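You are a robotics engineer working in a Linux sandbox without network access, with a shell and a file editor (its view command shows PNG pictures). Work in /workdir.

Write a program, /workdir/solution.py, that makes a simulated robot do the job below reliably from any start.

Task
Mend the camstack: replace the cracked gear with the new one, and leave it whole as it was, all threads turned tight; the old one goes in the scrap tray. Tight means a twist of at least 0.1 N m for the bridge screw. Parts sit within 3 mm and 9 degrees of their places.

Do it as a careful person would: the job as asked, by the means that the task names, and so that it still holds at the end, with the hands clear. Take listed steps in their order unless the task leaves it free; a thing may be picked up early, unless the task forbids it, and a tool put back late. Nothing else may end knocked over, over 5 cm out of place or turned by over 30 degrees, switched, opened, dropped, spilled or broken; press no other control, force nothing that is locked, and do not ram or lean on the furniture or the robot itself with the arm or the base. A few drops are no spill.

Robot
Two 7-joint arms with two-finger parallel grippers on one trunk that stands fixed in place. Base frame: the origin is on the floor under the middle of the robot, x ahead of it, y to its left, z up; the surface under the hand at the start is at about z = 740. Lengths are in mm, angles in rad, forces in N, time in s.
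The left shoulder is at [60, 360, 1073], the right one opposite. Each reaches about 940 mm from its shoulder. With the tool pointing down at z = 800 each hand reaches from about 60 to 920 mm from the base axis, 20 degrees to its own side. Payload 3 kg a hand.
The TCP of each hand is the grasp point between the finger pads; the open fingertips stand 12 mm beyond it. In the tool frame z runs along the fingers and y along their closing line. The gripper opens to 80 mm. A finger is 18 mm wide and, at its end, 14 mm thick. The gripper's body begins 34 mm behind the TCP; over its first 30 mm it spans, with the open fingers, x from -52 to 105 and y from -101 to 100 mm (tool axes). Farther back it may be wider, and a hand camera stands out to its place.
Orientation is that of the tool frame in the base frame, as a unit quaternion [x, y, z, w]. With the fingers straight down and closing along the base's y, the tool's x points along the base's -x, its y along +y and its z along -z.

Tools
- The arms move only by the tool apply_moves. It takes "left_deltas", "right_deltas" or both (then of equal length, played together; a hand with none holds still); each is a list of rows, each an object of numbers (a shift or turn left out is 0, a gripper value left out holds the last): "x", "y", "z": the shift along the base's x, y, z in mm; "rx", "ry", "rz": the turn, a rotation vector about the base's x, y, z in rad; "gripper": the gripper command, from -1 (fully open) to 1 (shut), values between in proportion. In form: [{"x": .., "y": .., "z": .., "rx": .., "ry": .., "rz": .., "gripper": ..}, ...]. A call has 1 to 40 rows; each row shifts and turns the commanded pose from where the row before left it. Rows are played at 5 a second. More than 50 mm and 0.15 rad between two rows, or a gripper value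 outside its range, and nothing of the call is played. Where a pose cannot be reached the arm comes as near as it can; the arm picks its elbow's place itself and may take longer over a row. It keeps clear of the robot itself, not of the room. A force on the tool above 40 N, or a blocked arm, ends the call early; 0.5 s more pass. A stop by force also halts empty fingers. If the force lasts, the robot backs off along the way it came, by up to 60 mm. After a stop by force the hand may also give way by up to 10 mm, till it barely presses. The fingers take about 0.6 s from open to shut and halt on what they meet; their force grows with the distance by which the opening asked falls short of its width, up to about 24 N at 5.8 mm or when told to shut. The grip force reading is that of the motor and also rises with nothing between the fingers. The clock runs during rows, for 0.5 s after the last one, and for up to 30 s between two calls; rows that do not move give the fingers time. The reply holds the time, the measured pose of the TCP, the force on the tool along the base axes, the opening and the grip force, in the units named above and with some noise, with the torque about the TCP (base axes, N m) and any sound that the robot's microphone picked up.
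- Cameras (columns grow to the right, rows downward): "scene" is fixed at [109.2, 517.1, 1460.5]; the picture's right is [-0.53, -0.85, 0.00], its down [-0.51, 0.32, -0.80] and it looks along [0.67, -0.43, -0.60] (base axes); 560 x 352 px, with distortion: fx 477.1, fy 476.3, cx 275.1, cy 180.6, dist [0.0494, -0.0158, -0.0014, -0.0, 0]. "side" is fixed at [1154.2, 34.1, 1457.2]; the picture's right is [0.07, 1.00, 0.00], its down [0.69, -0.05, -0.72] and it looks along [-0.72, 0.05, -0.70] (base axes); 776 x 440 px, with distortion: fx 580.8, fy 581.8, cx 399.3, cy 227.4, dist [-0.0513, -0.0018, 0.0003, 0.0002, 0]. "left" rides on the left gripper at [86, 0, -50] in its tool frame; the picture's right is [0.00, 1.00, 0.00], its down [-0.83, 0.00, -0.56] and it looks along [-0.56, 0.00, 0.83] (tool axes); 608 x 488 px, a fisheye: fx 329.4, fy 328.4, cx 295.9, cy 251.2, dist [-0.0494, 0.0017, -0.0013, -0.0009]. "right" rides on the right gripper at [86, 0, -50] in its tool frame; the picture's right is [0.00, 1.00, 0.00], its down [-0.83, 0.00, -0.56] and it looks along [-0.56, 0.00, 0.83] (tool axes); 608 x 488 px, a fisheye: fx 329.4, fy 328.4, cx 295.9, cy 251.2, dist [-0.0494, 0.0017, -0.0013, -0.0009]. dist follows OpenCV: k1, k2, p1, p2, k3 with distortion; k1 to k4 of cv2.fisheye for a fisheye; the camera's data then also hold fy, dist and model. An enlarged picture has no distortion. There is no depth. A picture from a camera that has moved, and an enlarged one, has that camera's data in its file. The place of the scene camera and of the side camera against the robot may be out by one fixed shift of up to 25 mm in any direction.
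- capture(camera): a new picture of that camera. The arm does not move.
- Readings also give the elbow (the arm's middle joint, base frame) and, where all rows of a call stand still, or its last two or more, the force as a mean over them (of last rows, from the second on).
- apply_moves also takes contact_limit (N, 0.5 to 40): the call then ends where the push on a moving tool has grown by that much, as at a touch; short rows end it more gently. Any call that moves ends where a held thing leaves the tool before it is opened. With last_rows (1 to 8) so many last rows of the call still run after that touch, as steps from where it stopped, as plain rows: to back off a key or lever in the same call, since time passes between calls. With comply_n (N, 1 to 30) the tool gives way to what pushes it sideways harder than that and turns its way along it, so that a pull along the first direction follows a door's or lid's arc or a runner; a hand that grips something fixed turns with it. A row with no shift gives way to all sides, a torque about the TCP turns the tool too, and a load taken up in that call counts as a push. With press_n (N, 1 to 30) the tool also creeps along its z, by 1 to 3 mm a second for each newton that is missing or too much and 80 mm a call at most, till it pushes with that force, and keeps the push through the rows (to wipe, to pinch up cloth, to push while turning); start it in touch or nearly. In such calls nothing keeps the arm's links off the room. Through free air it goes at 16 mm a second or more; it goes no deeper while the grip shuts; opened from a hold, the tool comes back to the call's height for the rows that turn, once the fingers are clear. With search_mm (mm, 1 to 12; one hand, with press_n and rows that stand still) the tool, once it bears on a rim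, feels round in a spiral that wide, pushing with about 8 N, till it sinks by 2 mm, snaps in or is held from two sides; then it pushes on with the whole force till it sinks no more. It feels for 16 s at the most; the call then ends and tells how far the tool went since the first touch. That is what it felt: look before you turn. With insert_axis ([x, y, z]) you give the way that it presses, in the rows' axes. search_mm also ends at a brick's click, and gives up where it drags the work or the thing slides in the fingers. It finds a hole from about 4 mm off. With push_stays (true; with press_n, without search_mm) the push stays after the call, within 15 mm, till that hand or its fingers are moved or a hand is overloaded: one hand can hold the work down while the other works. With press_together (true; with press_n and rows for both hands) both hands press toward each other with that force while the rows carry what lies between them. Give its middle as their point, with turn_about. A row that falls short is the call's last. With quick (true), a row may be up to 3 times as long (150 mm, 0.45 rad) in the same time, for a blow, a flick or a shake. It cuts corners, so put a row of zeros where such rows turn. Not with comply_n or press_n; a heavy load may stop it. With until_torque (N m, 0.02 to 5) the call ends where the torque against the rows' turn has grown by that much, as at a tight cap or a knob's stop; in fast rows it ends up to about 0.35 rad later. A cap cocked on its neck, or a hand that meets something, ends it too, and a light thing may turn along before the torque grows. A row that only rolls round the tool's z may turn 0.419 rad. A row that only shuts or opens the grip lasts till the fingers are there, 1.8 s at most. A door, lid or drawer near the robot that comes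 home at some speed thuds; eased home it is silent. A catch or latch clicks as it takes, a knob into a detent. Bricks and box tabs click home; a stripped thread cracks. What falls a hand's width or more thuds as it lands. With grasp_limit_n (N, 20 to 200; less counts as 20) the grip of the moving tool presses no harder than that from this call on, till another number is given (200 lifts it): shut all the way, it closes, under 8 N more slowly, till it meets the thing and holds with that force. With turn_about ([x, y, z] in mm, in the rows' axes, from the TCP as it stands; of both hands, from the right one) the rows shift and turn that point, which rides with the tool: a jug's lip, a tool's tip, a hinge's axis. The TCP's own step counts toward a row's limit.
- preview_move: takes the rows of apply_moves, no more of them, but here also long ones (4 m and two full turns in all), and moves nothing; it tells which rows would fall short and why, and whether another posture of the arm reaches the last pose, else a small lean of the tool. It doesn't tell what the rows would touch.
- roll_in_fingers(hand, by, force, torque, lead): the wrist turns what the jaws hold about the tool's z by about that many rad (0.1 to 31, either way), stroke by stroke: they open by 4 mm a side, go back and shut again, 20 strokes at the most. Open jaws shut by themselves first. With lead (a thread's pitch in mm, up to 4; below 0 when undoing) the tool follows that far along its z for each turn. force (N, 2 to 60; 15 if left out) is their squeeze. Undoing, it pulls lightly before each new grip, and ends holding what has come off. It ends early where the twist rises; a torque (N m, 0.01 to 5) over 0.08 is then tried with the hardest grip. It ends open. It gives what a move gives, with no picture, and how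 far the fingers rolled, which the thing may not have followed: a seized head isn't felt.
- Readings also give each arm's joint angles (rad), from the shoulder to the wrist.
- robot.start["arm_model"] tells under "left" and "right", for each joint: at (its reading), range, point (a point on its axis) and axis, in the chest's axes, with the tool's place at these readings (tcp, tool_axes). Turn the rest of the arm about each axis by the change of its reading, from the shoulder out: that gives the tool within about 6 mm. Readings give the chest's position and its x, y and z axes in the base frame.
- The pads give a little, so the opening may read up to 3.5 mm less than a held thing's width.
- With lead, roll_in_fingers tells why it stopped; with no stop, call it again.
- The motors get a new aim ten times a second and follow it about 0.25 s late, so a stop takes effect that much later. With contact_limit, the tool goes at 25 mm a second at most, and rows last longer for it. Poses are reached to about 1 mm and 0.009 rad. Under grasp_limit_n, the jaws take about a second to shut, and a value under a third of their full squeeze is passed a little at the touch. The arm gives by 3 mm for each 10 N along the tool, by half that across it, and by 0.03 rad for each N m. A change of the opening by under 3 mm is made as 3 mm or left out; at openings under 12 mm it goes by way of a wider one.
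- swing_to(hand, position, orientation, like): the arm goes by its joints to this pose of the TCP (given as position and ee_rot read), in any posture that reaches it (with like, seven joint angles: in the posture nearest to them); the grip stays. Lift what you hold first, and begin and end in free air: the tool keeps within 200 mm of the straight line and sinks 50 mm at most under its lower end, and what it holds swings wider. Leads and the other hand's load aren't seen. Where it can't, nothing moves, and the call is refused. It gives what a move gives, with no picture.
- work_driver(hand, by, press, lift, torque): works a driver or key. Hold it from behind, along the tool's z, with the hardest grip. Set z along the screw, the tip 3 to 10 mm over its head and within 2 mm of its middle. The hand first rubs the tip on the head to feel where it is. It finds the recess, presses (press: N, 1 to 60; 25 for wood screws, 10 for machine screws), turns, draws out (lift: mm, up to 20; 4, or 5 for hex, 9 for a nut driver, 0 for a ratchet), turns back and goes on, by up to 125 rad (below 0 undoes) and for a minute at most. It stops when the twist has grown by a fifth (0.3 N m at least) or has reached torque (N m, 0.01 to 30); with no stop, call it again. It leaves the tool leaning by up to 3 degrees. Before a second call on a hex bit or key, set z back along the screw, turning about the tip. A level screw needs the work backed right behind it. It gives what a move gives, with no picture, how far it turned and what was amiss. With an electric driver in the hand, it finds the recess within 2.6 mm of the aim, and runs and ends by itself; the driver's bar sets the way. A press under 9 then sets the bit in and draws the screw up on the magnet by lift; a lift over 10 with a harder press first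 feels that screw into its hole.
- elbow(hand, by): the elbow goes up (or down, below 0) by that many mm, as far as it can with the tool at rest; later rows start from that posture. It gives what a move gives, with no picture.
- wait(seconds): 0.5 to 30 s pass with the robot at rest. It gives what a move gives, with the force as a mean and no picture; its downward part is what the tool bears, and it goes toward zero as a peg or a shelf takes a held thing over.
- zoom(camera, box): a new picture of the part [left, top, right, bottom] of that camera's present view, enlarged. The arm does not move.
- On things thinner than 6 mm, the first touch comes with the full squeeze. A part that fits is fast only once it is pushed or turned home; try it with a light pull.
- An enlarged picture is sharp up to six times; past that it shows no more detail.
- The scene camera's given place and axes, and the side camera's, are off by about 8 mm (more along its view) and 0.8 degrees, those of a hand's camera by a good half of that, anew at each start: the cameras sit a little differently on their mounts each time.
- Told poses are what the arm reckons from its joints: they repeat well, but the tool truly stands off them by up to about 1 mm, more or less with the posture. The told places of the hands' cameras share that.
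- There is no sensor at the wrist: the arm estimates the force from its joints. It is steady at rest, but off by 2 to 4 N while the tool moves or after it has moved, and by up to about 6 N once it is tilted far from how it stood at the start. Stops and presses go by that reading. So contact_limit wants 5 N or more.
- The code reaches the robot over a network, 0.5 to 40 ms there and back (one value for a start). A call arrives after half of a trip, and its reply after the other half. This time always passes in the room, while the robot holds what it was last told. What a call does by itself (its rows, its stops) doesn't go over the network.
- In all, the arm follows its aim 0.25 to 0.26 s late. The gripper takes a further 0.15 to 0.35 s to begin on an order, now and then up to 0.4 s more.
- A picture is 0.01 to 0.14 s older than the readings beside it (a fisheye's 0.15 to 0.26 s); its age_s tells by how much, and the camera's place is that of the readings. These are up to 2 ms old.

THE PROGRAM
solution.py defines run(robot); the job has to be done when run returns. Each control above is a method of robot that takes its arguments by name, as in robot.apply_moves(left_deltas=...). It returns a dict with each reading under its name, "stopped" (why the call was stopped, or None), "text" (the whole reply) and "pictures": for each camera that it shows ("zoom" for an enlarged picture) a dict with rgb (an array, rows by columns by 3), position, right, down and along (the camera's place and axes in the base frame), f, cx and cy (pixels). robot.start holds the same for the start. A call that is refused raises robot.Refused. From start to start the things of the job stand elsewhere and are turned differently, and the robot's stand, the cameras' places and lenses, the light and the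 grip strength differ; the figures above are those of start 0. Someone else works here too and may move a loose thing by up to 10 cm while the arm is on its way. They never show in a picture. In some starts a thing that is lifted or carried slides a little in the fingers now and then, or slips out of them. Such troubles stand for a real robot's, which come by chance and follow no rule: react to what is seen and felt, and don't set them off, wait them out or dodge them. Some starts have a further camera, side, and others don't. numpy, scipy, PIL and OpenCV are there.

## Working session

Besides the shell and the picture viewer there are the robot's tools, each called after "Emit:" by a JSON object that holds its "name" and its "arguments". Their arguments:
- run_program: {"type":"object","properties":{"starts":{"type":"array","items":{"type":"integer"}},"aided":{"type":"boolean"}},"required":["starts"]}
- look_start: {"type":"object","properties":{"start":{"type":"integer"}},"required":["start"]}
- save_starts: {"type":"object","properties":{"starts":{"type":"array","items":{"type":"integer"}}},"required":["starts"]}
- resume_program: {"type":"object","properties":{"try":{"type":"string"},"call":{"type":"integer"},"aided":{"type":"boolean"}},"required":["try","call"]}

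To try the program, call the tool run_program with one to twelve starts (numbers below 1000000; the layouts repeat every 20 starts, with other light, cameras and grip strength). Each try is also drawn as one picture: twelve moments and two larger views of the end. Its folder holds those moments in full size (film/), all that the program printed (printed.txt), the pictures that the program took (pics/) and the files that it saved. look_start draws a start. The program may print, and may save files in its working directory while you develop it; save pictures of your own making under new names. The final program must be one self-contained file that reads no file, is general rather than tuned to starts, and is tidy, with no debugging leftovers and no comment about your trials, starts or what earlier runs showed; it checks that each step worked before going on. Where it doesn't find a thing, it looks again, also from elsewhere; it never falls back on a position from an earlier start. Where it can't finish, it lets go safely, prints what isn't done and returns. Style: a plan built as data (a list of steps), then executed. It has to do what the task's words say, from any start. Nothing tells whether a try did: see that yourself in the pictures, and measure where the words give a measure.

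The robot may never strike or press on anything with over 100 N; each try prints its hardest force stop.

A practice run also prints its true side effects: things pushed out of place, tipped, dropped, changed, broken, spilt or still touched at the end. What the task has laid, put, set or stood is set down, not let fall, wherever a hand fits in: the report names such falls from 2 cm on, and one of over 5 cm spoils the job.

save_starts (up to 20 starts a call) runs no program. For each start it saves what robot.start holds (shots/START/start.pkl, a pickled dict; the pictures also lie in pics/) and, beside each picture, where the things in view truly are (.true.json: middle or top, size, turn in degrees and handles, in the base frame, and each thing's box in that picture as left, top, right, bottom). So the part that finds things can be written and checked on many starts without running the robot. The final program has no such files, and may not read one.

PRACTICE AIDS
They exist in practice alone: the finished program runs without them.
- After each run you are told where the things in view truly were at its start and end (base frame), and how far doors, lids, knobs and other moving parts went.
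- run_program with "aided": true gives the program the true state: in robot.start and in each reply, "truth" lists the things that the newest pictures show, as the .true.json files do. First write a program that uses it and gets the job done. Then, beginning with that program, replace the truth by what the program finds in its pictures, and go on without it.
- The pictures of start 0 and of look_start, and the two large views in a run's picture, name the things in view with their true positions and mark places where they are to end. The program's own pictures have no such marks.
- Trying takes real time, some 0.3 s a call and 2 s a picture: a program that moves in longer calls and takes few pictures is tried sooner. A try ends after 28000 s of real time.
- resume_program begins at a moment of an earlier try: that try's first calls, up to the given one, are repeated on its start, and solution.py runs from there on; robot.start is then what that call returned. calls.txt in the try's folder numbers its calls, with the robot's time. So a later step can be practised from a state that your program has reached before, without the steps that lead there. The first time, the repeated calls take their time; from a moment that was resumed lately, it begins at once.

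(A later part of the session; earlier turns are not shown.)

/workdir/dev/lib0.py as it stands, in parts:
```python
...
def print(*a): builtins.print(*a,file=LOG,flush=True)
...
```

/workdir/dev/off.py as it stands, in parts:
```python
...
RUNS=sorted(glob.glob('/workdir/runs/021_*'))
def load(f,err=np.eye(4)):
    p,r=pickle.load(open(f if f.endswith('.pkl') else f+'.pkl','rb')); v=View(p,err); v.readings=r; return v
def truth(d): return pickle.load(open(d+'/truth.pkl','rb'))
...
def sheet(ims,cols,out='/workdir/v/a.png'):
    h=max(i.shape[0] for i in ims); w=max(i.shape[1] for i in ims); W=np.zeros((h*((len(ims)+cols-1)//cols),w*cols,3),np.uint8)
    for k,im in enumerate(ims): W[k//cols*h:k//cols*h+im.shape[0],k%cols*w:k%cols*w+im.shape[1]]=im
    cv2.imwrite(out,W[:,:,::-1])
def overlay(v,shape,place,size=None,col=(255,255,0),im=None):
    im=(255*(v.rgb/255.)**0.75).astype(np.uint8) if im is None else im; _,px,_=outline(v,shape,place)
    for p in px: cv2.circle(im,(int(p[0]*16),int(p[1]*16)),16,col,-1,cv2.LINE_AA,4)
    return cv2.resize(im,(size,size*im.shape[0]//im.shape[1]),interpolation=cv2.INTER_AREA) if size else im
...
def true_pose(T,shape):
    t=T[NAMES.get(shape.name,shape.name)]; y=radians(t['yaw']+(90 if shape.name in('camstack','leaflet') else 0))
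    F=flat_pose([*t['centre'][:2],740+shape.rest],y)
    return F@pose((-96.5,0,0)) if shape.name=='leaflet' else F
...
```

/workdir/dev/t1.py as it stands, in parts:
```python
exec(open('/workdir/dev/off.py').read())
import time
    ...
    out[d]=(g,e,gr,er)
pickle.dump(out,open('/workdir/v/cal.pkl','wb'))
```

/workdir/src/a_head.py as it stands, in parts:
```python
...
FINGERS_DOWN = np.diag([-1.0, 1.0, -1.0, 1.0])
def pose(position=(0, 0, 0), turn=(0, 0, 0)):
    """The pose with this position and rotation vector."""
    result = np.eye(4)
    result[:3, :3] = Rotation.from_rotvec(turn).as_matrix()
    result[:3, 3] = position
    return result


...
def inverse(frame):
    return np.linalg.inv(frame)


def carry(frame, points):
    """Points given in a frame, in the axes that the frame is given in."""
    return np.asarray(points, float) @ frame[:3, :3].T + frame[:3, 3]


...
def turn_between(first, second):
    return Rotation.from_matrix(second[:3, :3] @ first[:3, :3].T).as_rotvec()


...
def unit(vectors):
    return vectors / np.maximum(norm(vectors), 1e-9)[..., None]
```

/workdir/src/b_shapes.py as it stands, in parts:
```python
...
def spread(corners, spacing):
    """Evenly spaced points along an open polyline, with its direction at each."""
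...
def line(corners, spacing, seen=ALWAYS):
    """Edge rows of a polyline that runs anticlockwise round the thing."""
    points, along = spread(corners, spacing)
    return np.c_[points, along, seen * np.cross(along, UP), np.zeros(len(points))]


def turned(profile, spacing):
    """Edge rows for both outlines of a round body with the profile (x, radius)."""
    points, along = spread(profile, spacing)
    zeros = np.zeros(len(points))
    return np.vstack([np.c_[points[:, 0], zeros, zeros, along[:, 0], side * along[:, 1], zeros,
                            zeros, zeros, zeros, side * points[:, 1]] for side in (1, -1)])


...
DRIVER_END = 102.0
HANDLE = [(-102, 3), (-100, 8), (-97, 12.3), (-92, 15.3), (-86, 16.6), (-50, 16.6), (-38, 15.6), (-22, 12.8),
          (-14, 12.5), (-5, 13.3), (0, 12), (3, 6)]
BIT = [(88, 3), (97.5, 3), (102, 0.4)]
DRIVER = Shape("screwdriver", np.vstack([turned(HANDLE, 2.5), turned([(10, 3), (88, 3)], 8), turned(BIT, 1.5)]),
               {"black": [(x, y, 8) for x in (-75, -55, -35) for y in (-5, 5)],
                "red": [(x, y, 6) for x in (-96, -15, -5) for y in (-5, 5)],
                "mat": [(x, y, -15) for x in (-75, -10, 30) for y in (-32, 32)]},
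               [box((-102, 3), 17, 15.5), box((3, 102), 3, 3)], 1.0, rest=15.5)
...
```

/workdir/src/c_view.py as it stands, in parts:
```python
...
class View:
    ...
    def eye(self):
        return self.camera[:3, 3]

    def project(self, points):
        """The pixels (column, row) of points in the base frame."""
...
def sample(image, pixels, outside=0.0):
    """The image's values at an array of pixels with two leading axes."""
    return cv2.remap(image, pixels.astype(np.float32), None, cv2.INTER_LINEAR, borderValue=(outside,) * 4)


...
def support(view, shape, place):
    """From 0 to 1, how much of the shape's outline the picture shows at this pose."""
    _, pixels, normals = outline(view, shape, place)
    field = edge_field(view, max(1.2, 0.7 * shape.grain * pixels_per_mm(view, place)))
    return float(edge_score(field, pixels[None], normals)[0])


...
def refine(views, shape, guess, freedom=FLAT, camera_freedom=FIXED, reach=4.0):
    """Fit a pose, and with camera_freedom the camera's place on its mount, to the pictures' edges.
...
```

View /workdir/v/a.png

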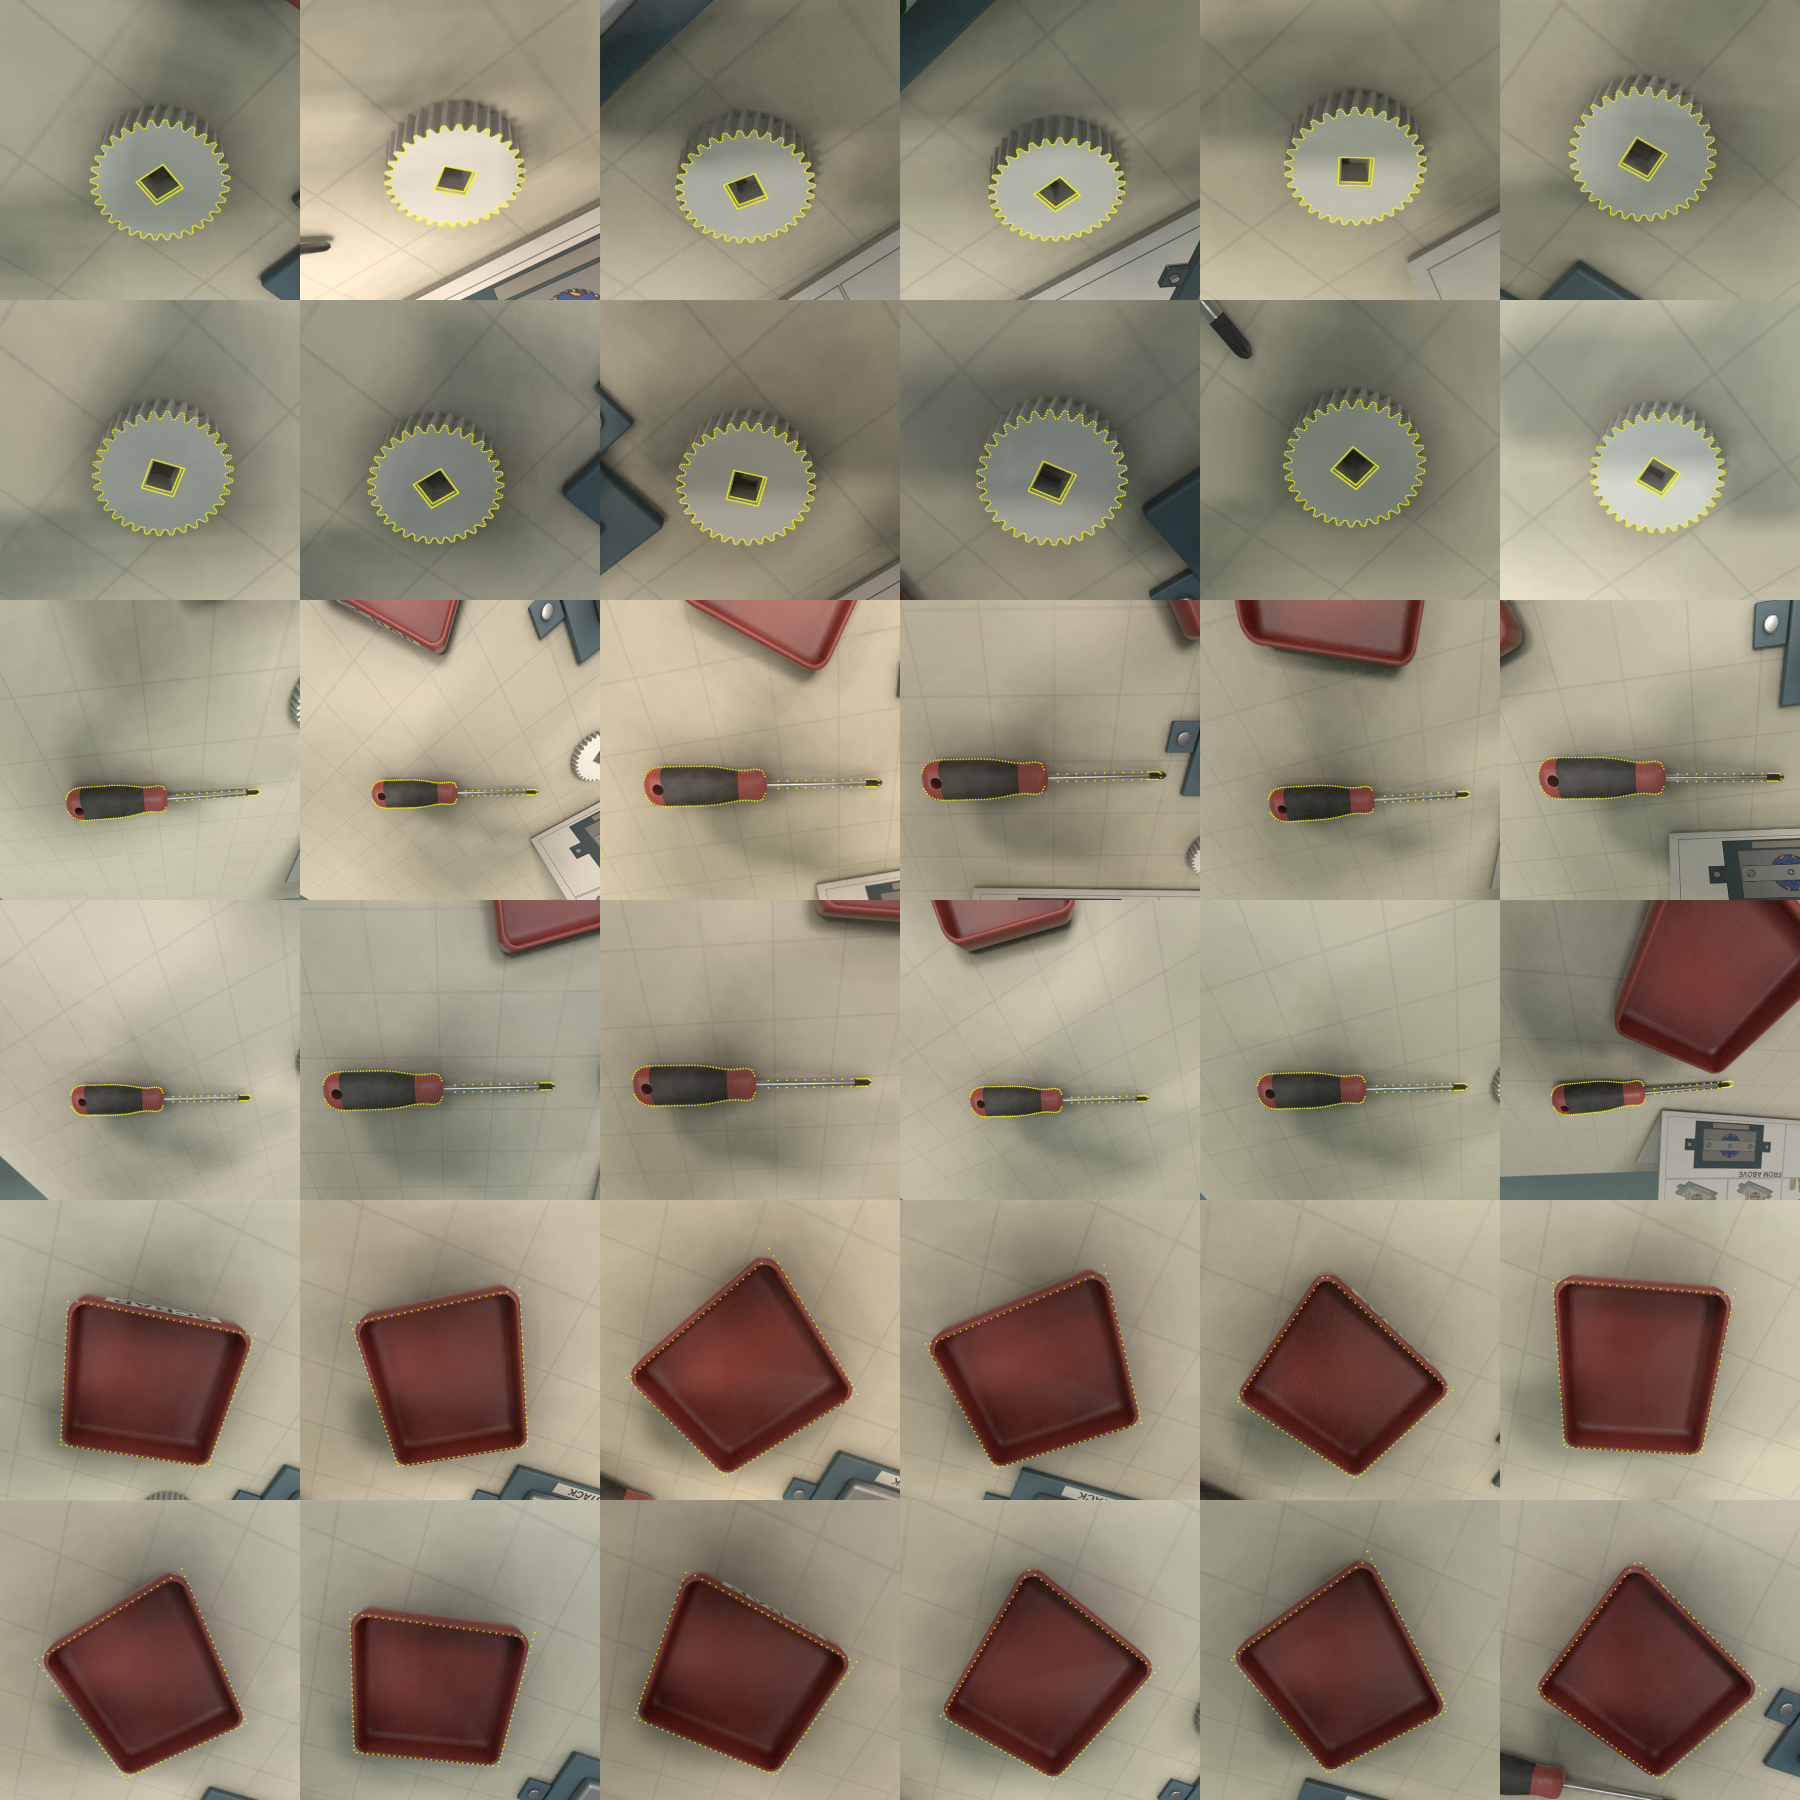

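```bash
cd /workdir; cat > dev/t2.py <<'E'
exec(open('/workdir/dev/off.py').read())
C=pickle.load(open('/workdir/v/cal.pkl','rb')); ims=[]
for d in RUNS:
    T=truth(d); G=true_pose(T,DRIVER); _,e,_,er=C[d]
    v=load(f'{d}/driver',er)
    p=refine([v],DRIVER,G,(20,20,0,0,0.1,0),reach=6)[0]
    q=inverse(G)@p; print(d[-7:],q[:3,3],np.degrees(turn_between(np.eye(4),q)),'%.2f'%support(v,DRIVER,p), 'elev %.0f'%np.degrees(np.arcsin(unit(v.eye-G[:3,3])[2])))
    if d[-2:] in('13','15','t8','26'):
        # straightened picture in the plane facing the camera
        aside=unit(np.cross((1,0,0),carry(inverse(p),v.eye)))
        xs=np.arange(-112,112,0.125); rs=np.arange(-22,22,0.125)
        P=xs[None,:,None]*np.array([1,0,0])+rs[:,None,None]*aside
        im=sample(v.rgb,v.project(carry(p,P))); im=(255*(im/255.)**0.7).astype(np.uint8)
        for x in range(-110,111,10): cv2.line(im,(int((x+112)*8),0),(int((x+112)*8),12),(0,0,255)); cv2.putText(im,str(x),(int((x+112)*8)-10,26),0,0.4,(0,0,255))
        for prof in (HANDLE,BIT):
            for x,r in spread(prof,2)[0]:
                for s in(1,-1): cv2.circle(im,(int((x+112)*8),int((s*r+22)*8)),1,(255,255,0),-1)
        ims.append(im)
sheet(ims,1)
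E
python3 dev/t2.py
```

```text
start10 [-3.74  1.29  0.  ] [-0.    2.12  0.  ] 0.77 elev 52
start11 [-1.42  1.55  0.  ] [-0.    1.77  0.  ] 0.89 elev 69
start13 [-4.76  0.28  0.  ] [ 0.    2.69 -0.  ] 0.86 elev 70
start15 [-2.78  2.34  0.  ] [0.  2.3 0. ] 0.89 elev 70
start16 [-3.68  0.55  0.  ] [-0.    2.91  0.  ] 0.83 elev 60
start21 [-2.52  1.    0.  ] [0.   2.21 0.  ] 0.89 elev 71
start23 [-3.67  0.97  0.  ] [-0.    0.48  0.  ] 0.83 elev 68
start26 [-2.77  0.82  0.  ] [0.   1.85 0.  ] 0.91 elev 68
start34 [-3.08  1.14  0.  ] [-0.    2.76 -0.  ] 0.84 elev 68
start37 [-2.64  0.97  0.  ] [-0.    1.98 -0.  ] 0.89 elev 69
start39 [-1.3   2.32  0.  ] [-0.    3.18  0.  ] 0.85 elev 69
_start8 [0.24 2.14 0.  ] [-0.    0.32  0.  ] 0.61 elev 40
```

View /workdir/v/a.png

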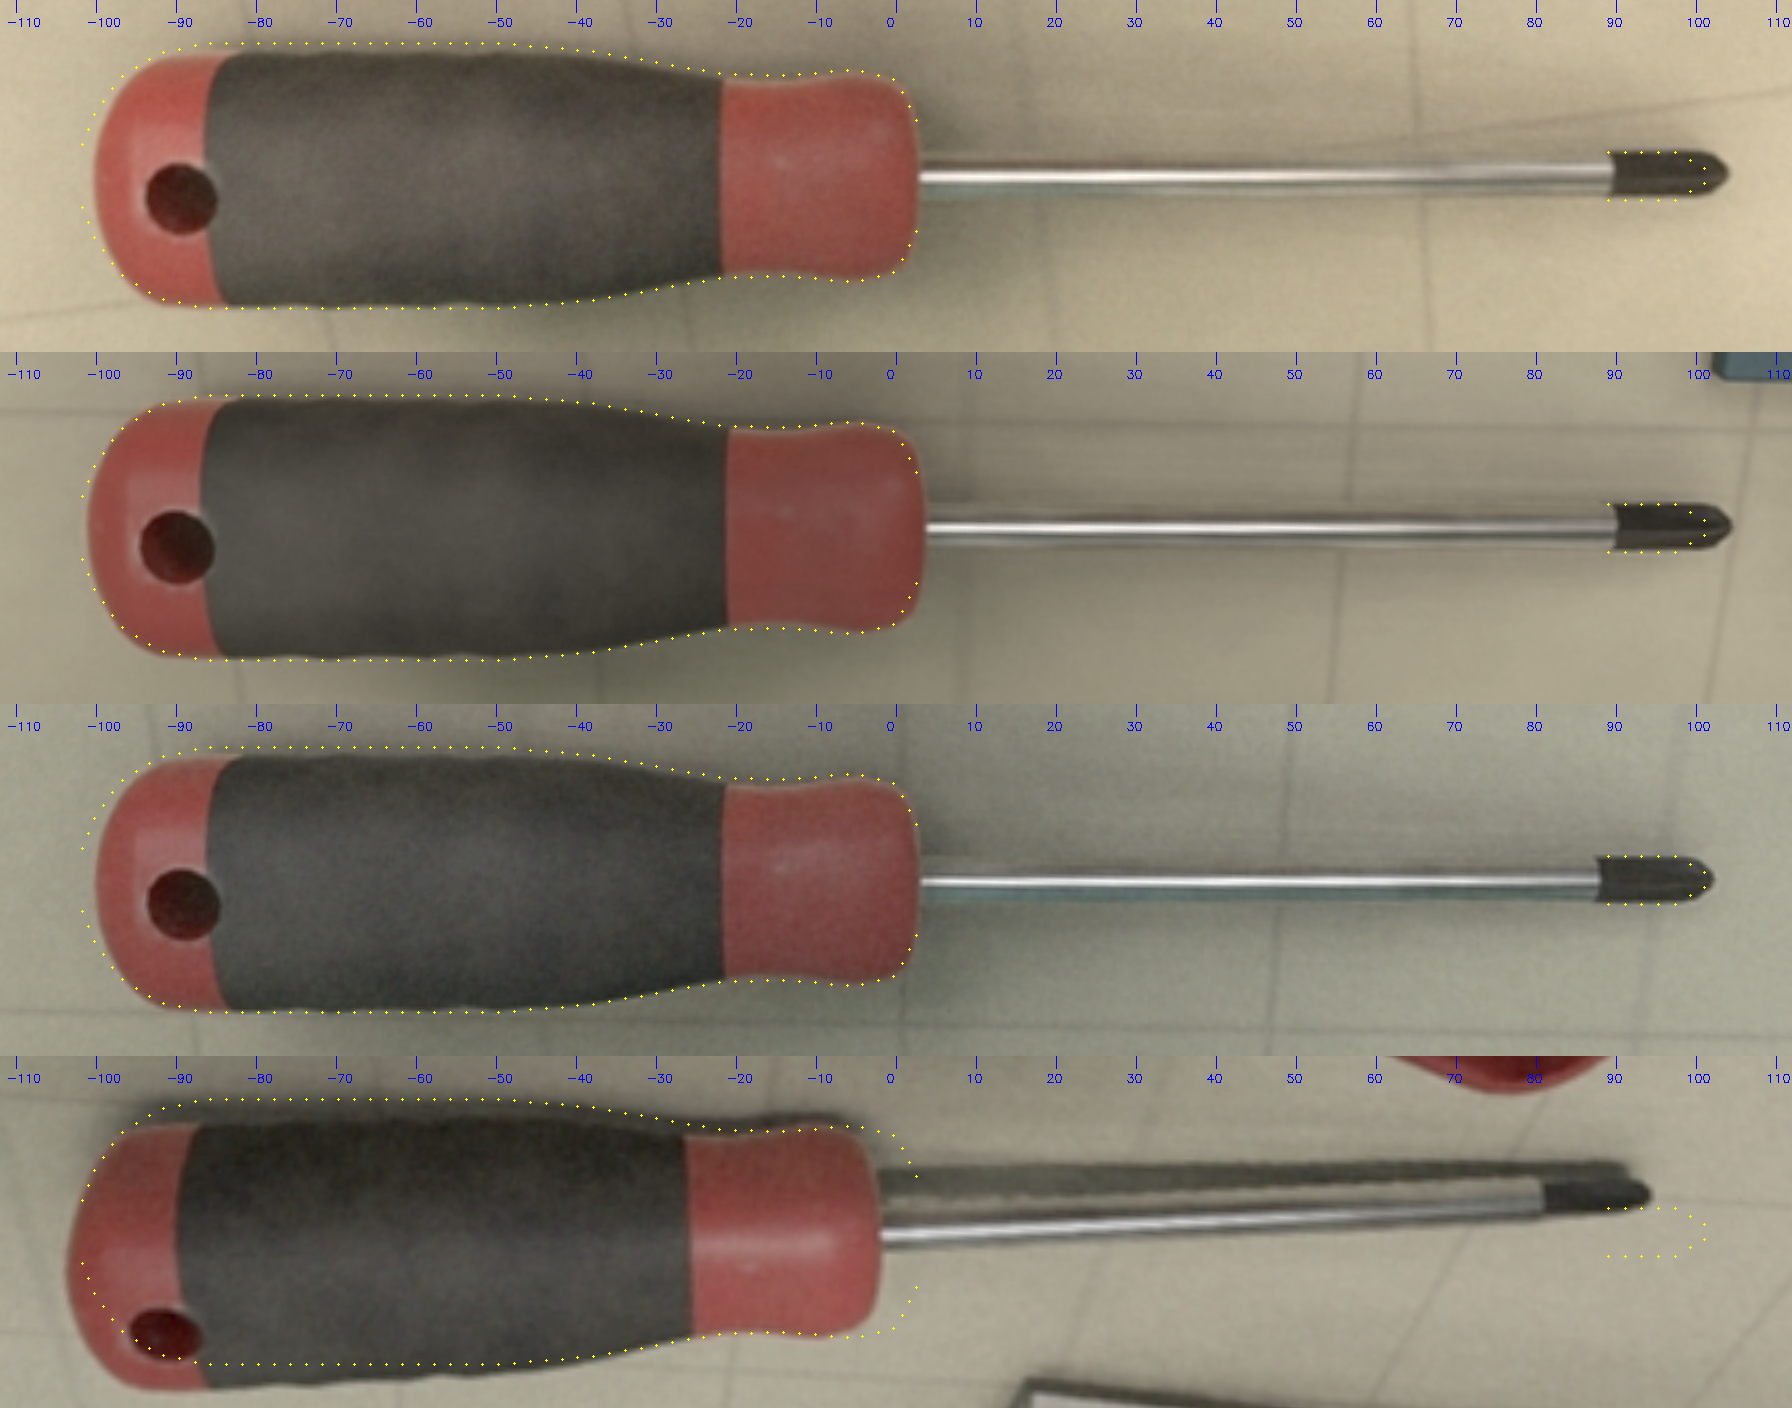

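```bash
cd /workdir; python3 - <<'E'
s=open('src/b_shapes.py').read()
a=s.index('HANDLE = ['); b=s.index('DRIVER = Shape')
s=s[:a]+'''HANDLE = [(-102, 2), (-101, 7.5), (-98, 12), (-93, 15), (-86, 16), (-48, 16), (-38, 15.3), (-23, 12.5), (-16, 12),
          (-7, 12.8), (-2, 11.8), (0.6, 9), (1.5, 4)]
BIT = [(88, 2.8), (97.5, 2.8), (100, 2), (102, 0.3)]
'''+s[b:]
s=s.replace('turned([(10, 3), (88, 3)], 8)','turned([(10, 2.8), (88, 2.8)], 8)')
open('src/b_shapes.py','w').write(s)
E
cat > dev/t2.py <<'E'
exec(open('/workdir/dev/off.py').read())
C=pickle.load(open('/workdir/v/cal.pkl','rb')); ims=[]
for d in RUNS:
    T=truth(d); G=true_pose(T,DRIVER); _,e,_,er=C[d]
    vs=[load(f'{d}/driver',er),load(f'{d}/sr',er),load(f'{d}/sl',e)]
    p=G@pose((0,0,-2),(0,0.05,0))
    for r in (6,3): p=refine(vs,DRIVER,p,(20,20,20,0,0.2,0.2),reach=r)[0]
    q=inverse(G)@p; print(d[-7:],q[:3,3],np.degrees(turn_between(np.eye(4),q)),[round(support(v,DRIVER,p),2) for v in vs],'tip z %.1f rear z %.1f'%(carry(p,(102,0,0))[2]-740,carry(p,(-102,0,0))[2]-740))
for s,d in ((11,'runs/022_start11'),(10,'runs/022_start10')):
    _,e,_,er=C[f'/workdir/runs/021_start{s}']
    for tag in ('grip','up','ho','back','up2','lover','lheld'):
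        left=tag[0]=='l'; v=load(f'{d}/{tag}',e if left else er); r=v.readings
        tl=lambda n: pose(r[n+'_position'],Rotation.from_quat(r[n+'_ee_rot']).as_rotvec())
        if tag=='lheld': tool=tl('left'); g=tool@pose((0,0,68),(0,-pi/2,0))
        else: tool=tl('right'); g=tool@inverse(pose((20,0,0 if s==11 else 5.4))@FINGERS_DOWN)
        p=g
        for rr in (6,3): p=refine([v],DRIVER,p,(5,5,8,0,0.1,0.1),reach=rr)[0]
        q=inverse(tool)@p; print(s,tag,'origin',q[:3,3],'axis deg',np.degrees(q[:3,0]),'tip',carry(q,(102,0,0)),'%.2f'%support(v,DRIVER,p))
        if tag in('ho','lover','lheld'): ims.append(overlay(v,DRIVER,p))
sheet(ims,3)
E
python3 dev/t2.py
```

```text
start10 [-2.98 -0.96 -4.65] [-0.05  6.25 -2.06] [0.88, 0.88, 0.86] tip z -0.2 rear z 21.9
start11 [-0.38 -2.03 -7.59] [-0.02  3.93 -0.85] [0.88, 0.87, 0.86] tip z 0.9 rear z 14.9
start13 [-3.3  -2.37 -7.5 ] [0.01 1.7  0.56] [0.82, 0.84, 0.79] tip z 5.0 rear z 11.0
start15 [-0.68  0.64 -5.63] [-0.01  2.63 -0.19] [0.84, 0.75, 0.84] tip z 5.2 rear z 14.5
start16 [ -5.29  -5.84 -11.3 ] [-0.02  4.27 -0.96] [0.78, 0.47, 0.89] tip z -3.4 rear z 11.8
start21 [-1.98 -1.16 -6.22] [-0.01  3.42 -0.35] [0.89, 0.86, 0.84] tip z 3.2 rear z 15.4
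start23 [-1.67  0.35 -0.01] [ 0.02 -0.56  0.83] [0.88, 0.84, 0.44] tip z 16.5 rear z 14.5
start26 [0.75 2.21 5.58] [0.02 1.   0.83] [0.77, 0.88, 0.51] tip z 19.3 rear z 22.9
start34 [ -6.19  -3.6  -10.86] [0.01 2.43 0.38] [0.83, 0.59, 0.82] tip z 0.3 rear z 9.0
start37 [-1.97  0.09 -0.42] [-0.05  8.43 -1.87] [0.79, 0.88, 0.26] tip z 0.1 rear z 30.0
start39 [ 0.41 -2.65 -8.73] [-0.03  4.36 -1.01] [0.78, 0.79, 0.81] tip z -1.0 rear z 14.5
_start8 [-4.23 -2.62 -4.45] [0.03 3.15 1.06] [0.82, 0.86, 0.77] tip z 5.5 rear z 16.6
11 grip origin [28.04  0.31 -4.58] axis deg [-57.24  -0.62  -2.45] tip [-73.86  -0.8   -8.94] 0.41
11 up origin [21.37  0.4   1.89] axis deg [-57.18  -0.16   3.67] tip [-80.42   0.12   8.42] 0.68
11 ho origin [23.24  0.36 -0.91] axis deg [-57.28  -0.6    0.95] tip [-78.74  -0.72   0.79] 0.55
11 back origin [22.04  0.44 -0.98] axis deg [-57.28  -0.39   1.12] tip [-79.94  -0.25   1.02] 0.53
11 up2 origin [19.85  0.49  1.33] axis deg [-57.19  -0.12   3.41] tip [-81.97   0.28   7.41] 0.67
11 lover origin [23.12  0.34  4.09] axis deg [-57.25   0.02   2.24] tip [-78.8    0.38   8.08] 0.73
11 lheld origin [ 4.12 -0.38 65.51] axis deg [ 2.24 -0.13 57.25] tip [  8.12  -0.62 167.43] 0.62
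10 grip origin [23.   -0.55  6.6 ] axis deg [-57.11   0.36   4.61] tip [-78.66   0.1   14.8 ] 0.68
10 up origin [22.96 -0.76  6.91] axis deg [-57.11   0.17   4.63] tip [-78.7   -0.47  15.16] 0.67
10 ho origin [22.7  -0.18  6.29] axis deg [-57.13   0.07   4.4 ] tip [-79.    -0.06  14.12] 0.64
10 back origin [22.2  -0.11  6.53] axis deg [-57.15   0.17   4.1 ] tip [-79.53   0.2   13.84] 0.64
10 up2 origin [22.86 -0.9   6.28] axis deg [-57.11   0.09   4.56] tip [-78.81  -0.73  14.4 ] 0.66
10 lover origin [25.57 -1.07  5.42] axis deg [-57.13  -0.06   4.37] tip [-76.13  -1.18  13.21] 0.53
10 lheld origin [ 0.66  1.21 65.07] axis deg [-3.14  0.44 57.21] tip [ -4.93   1.99 166.91] 0.64
```

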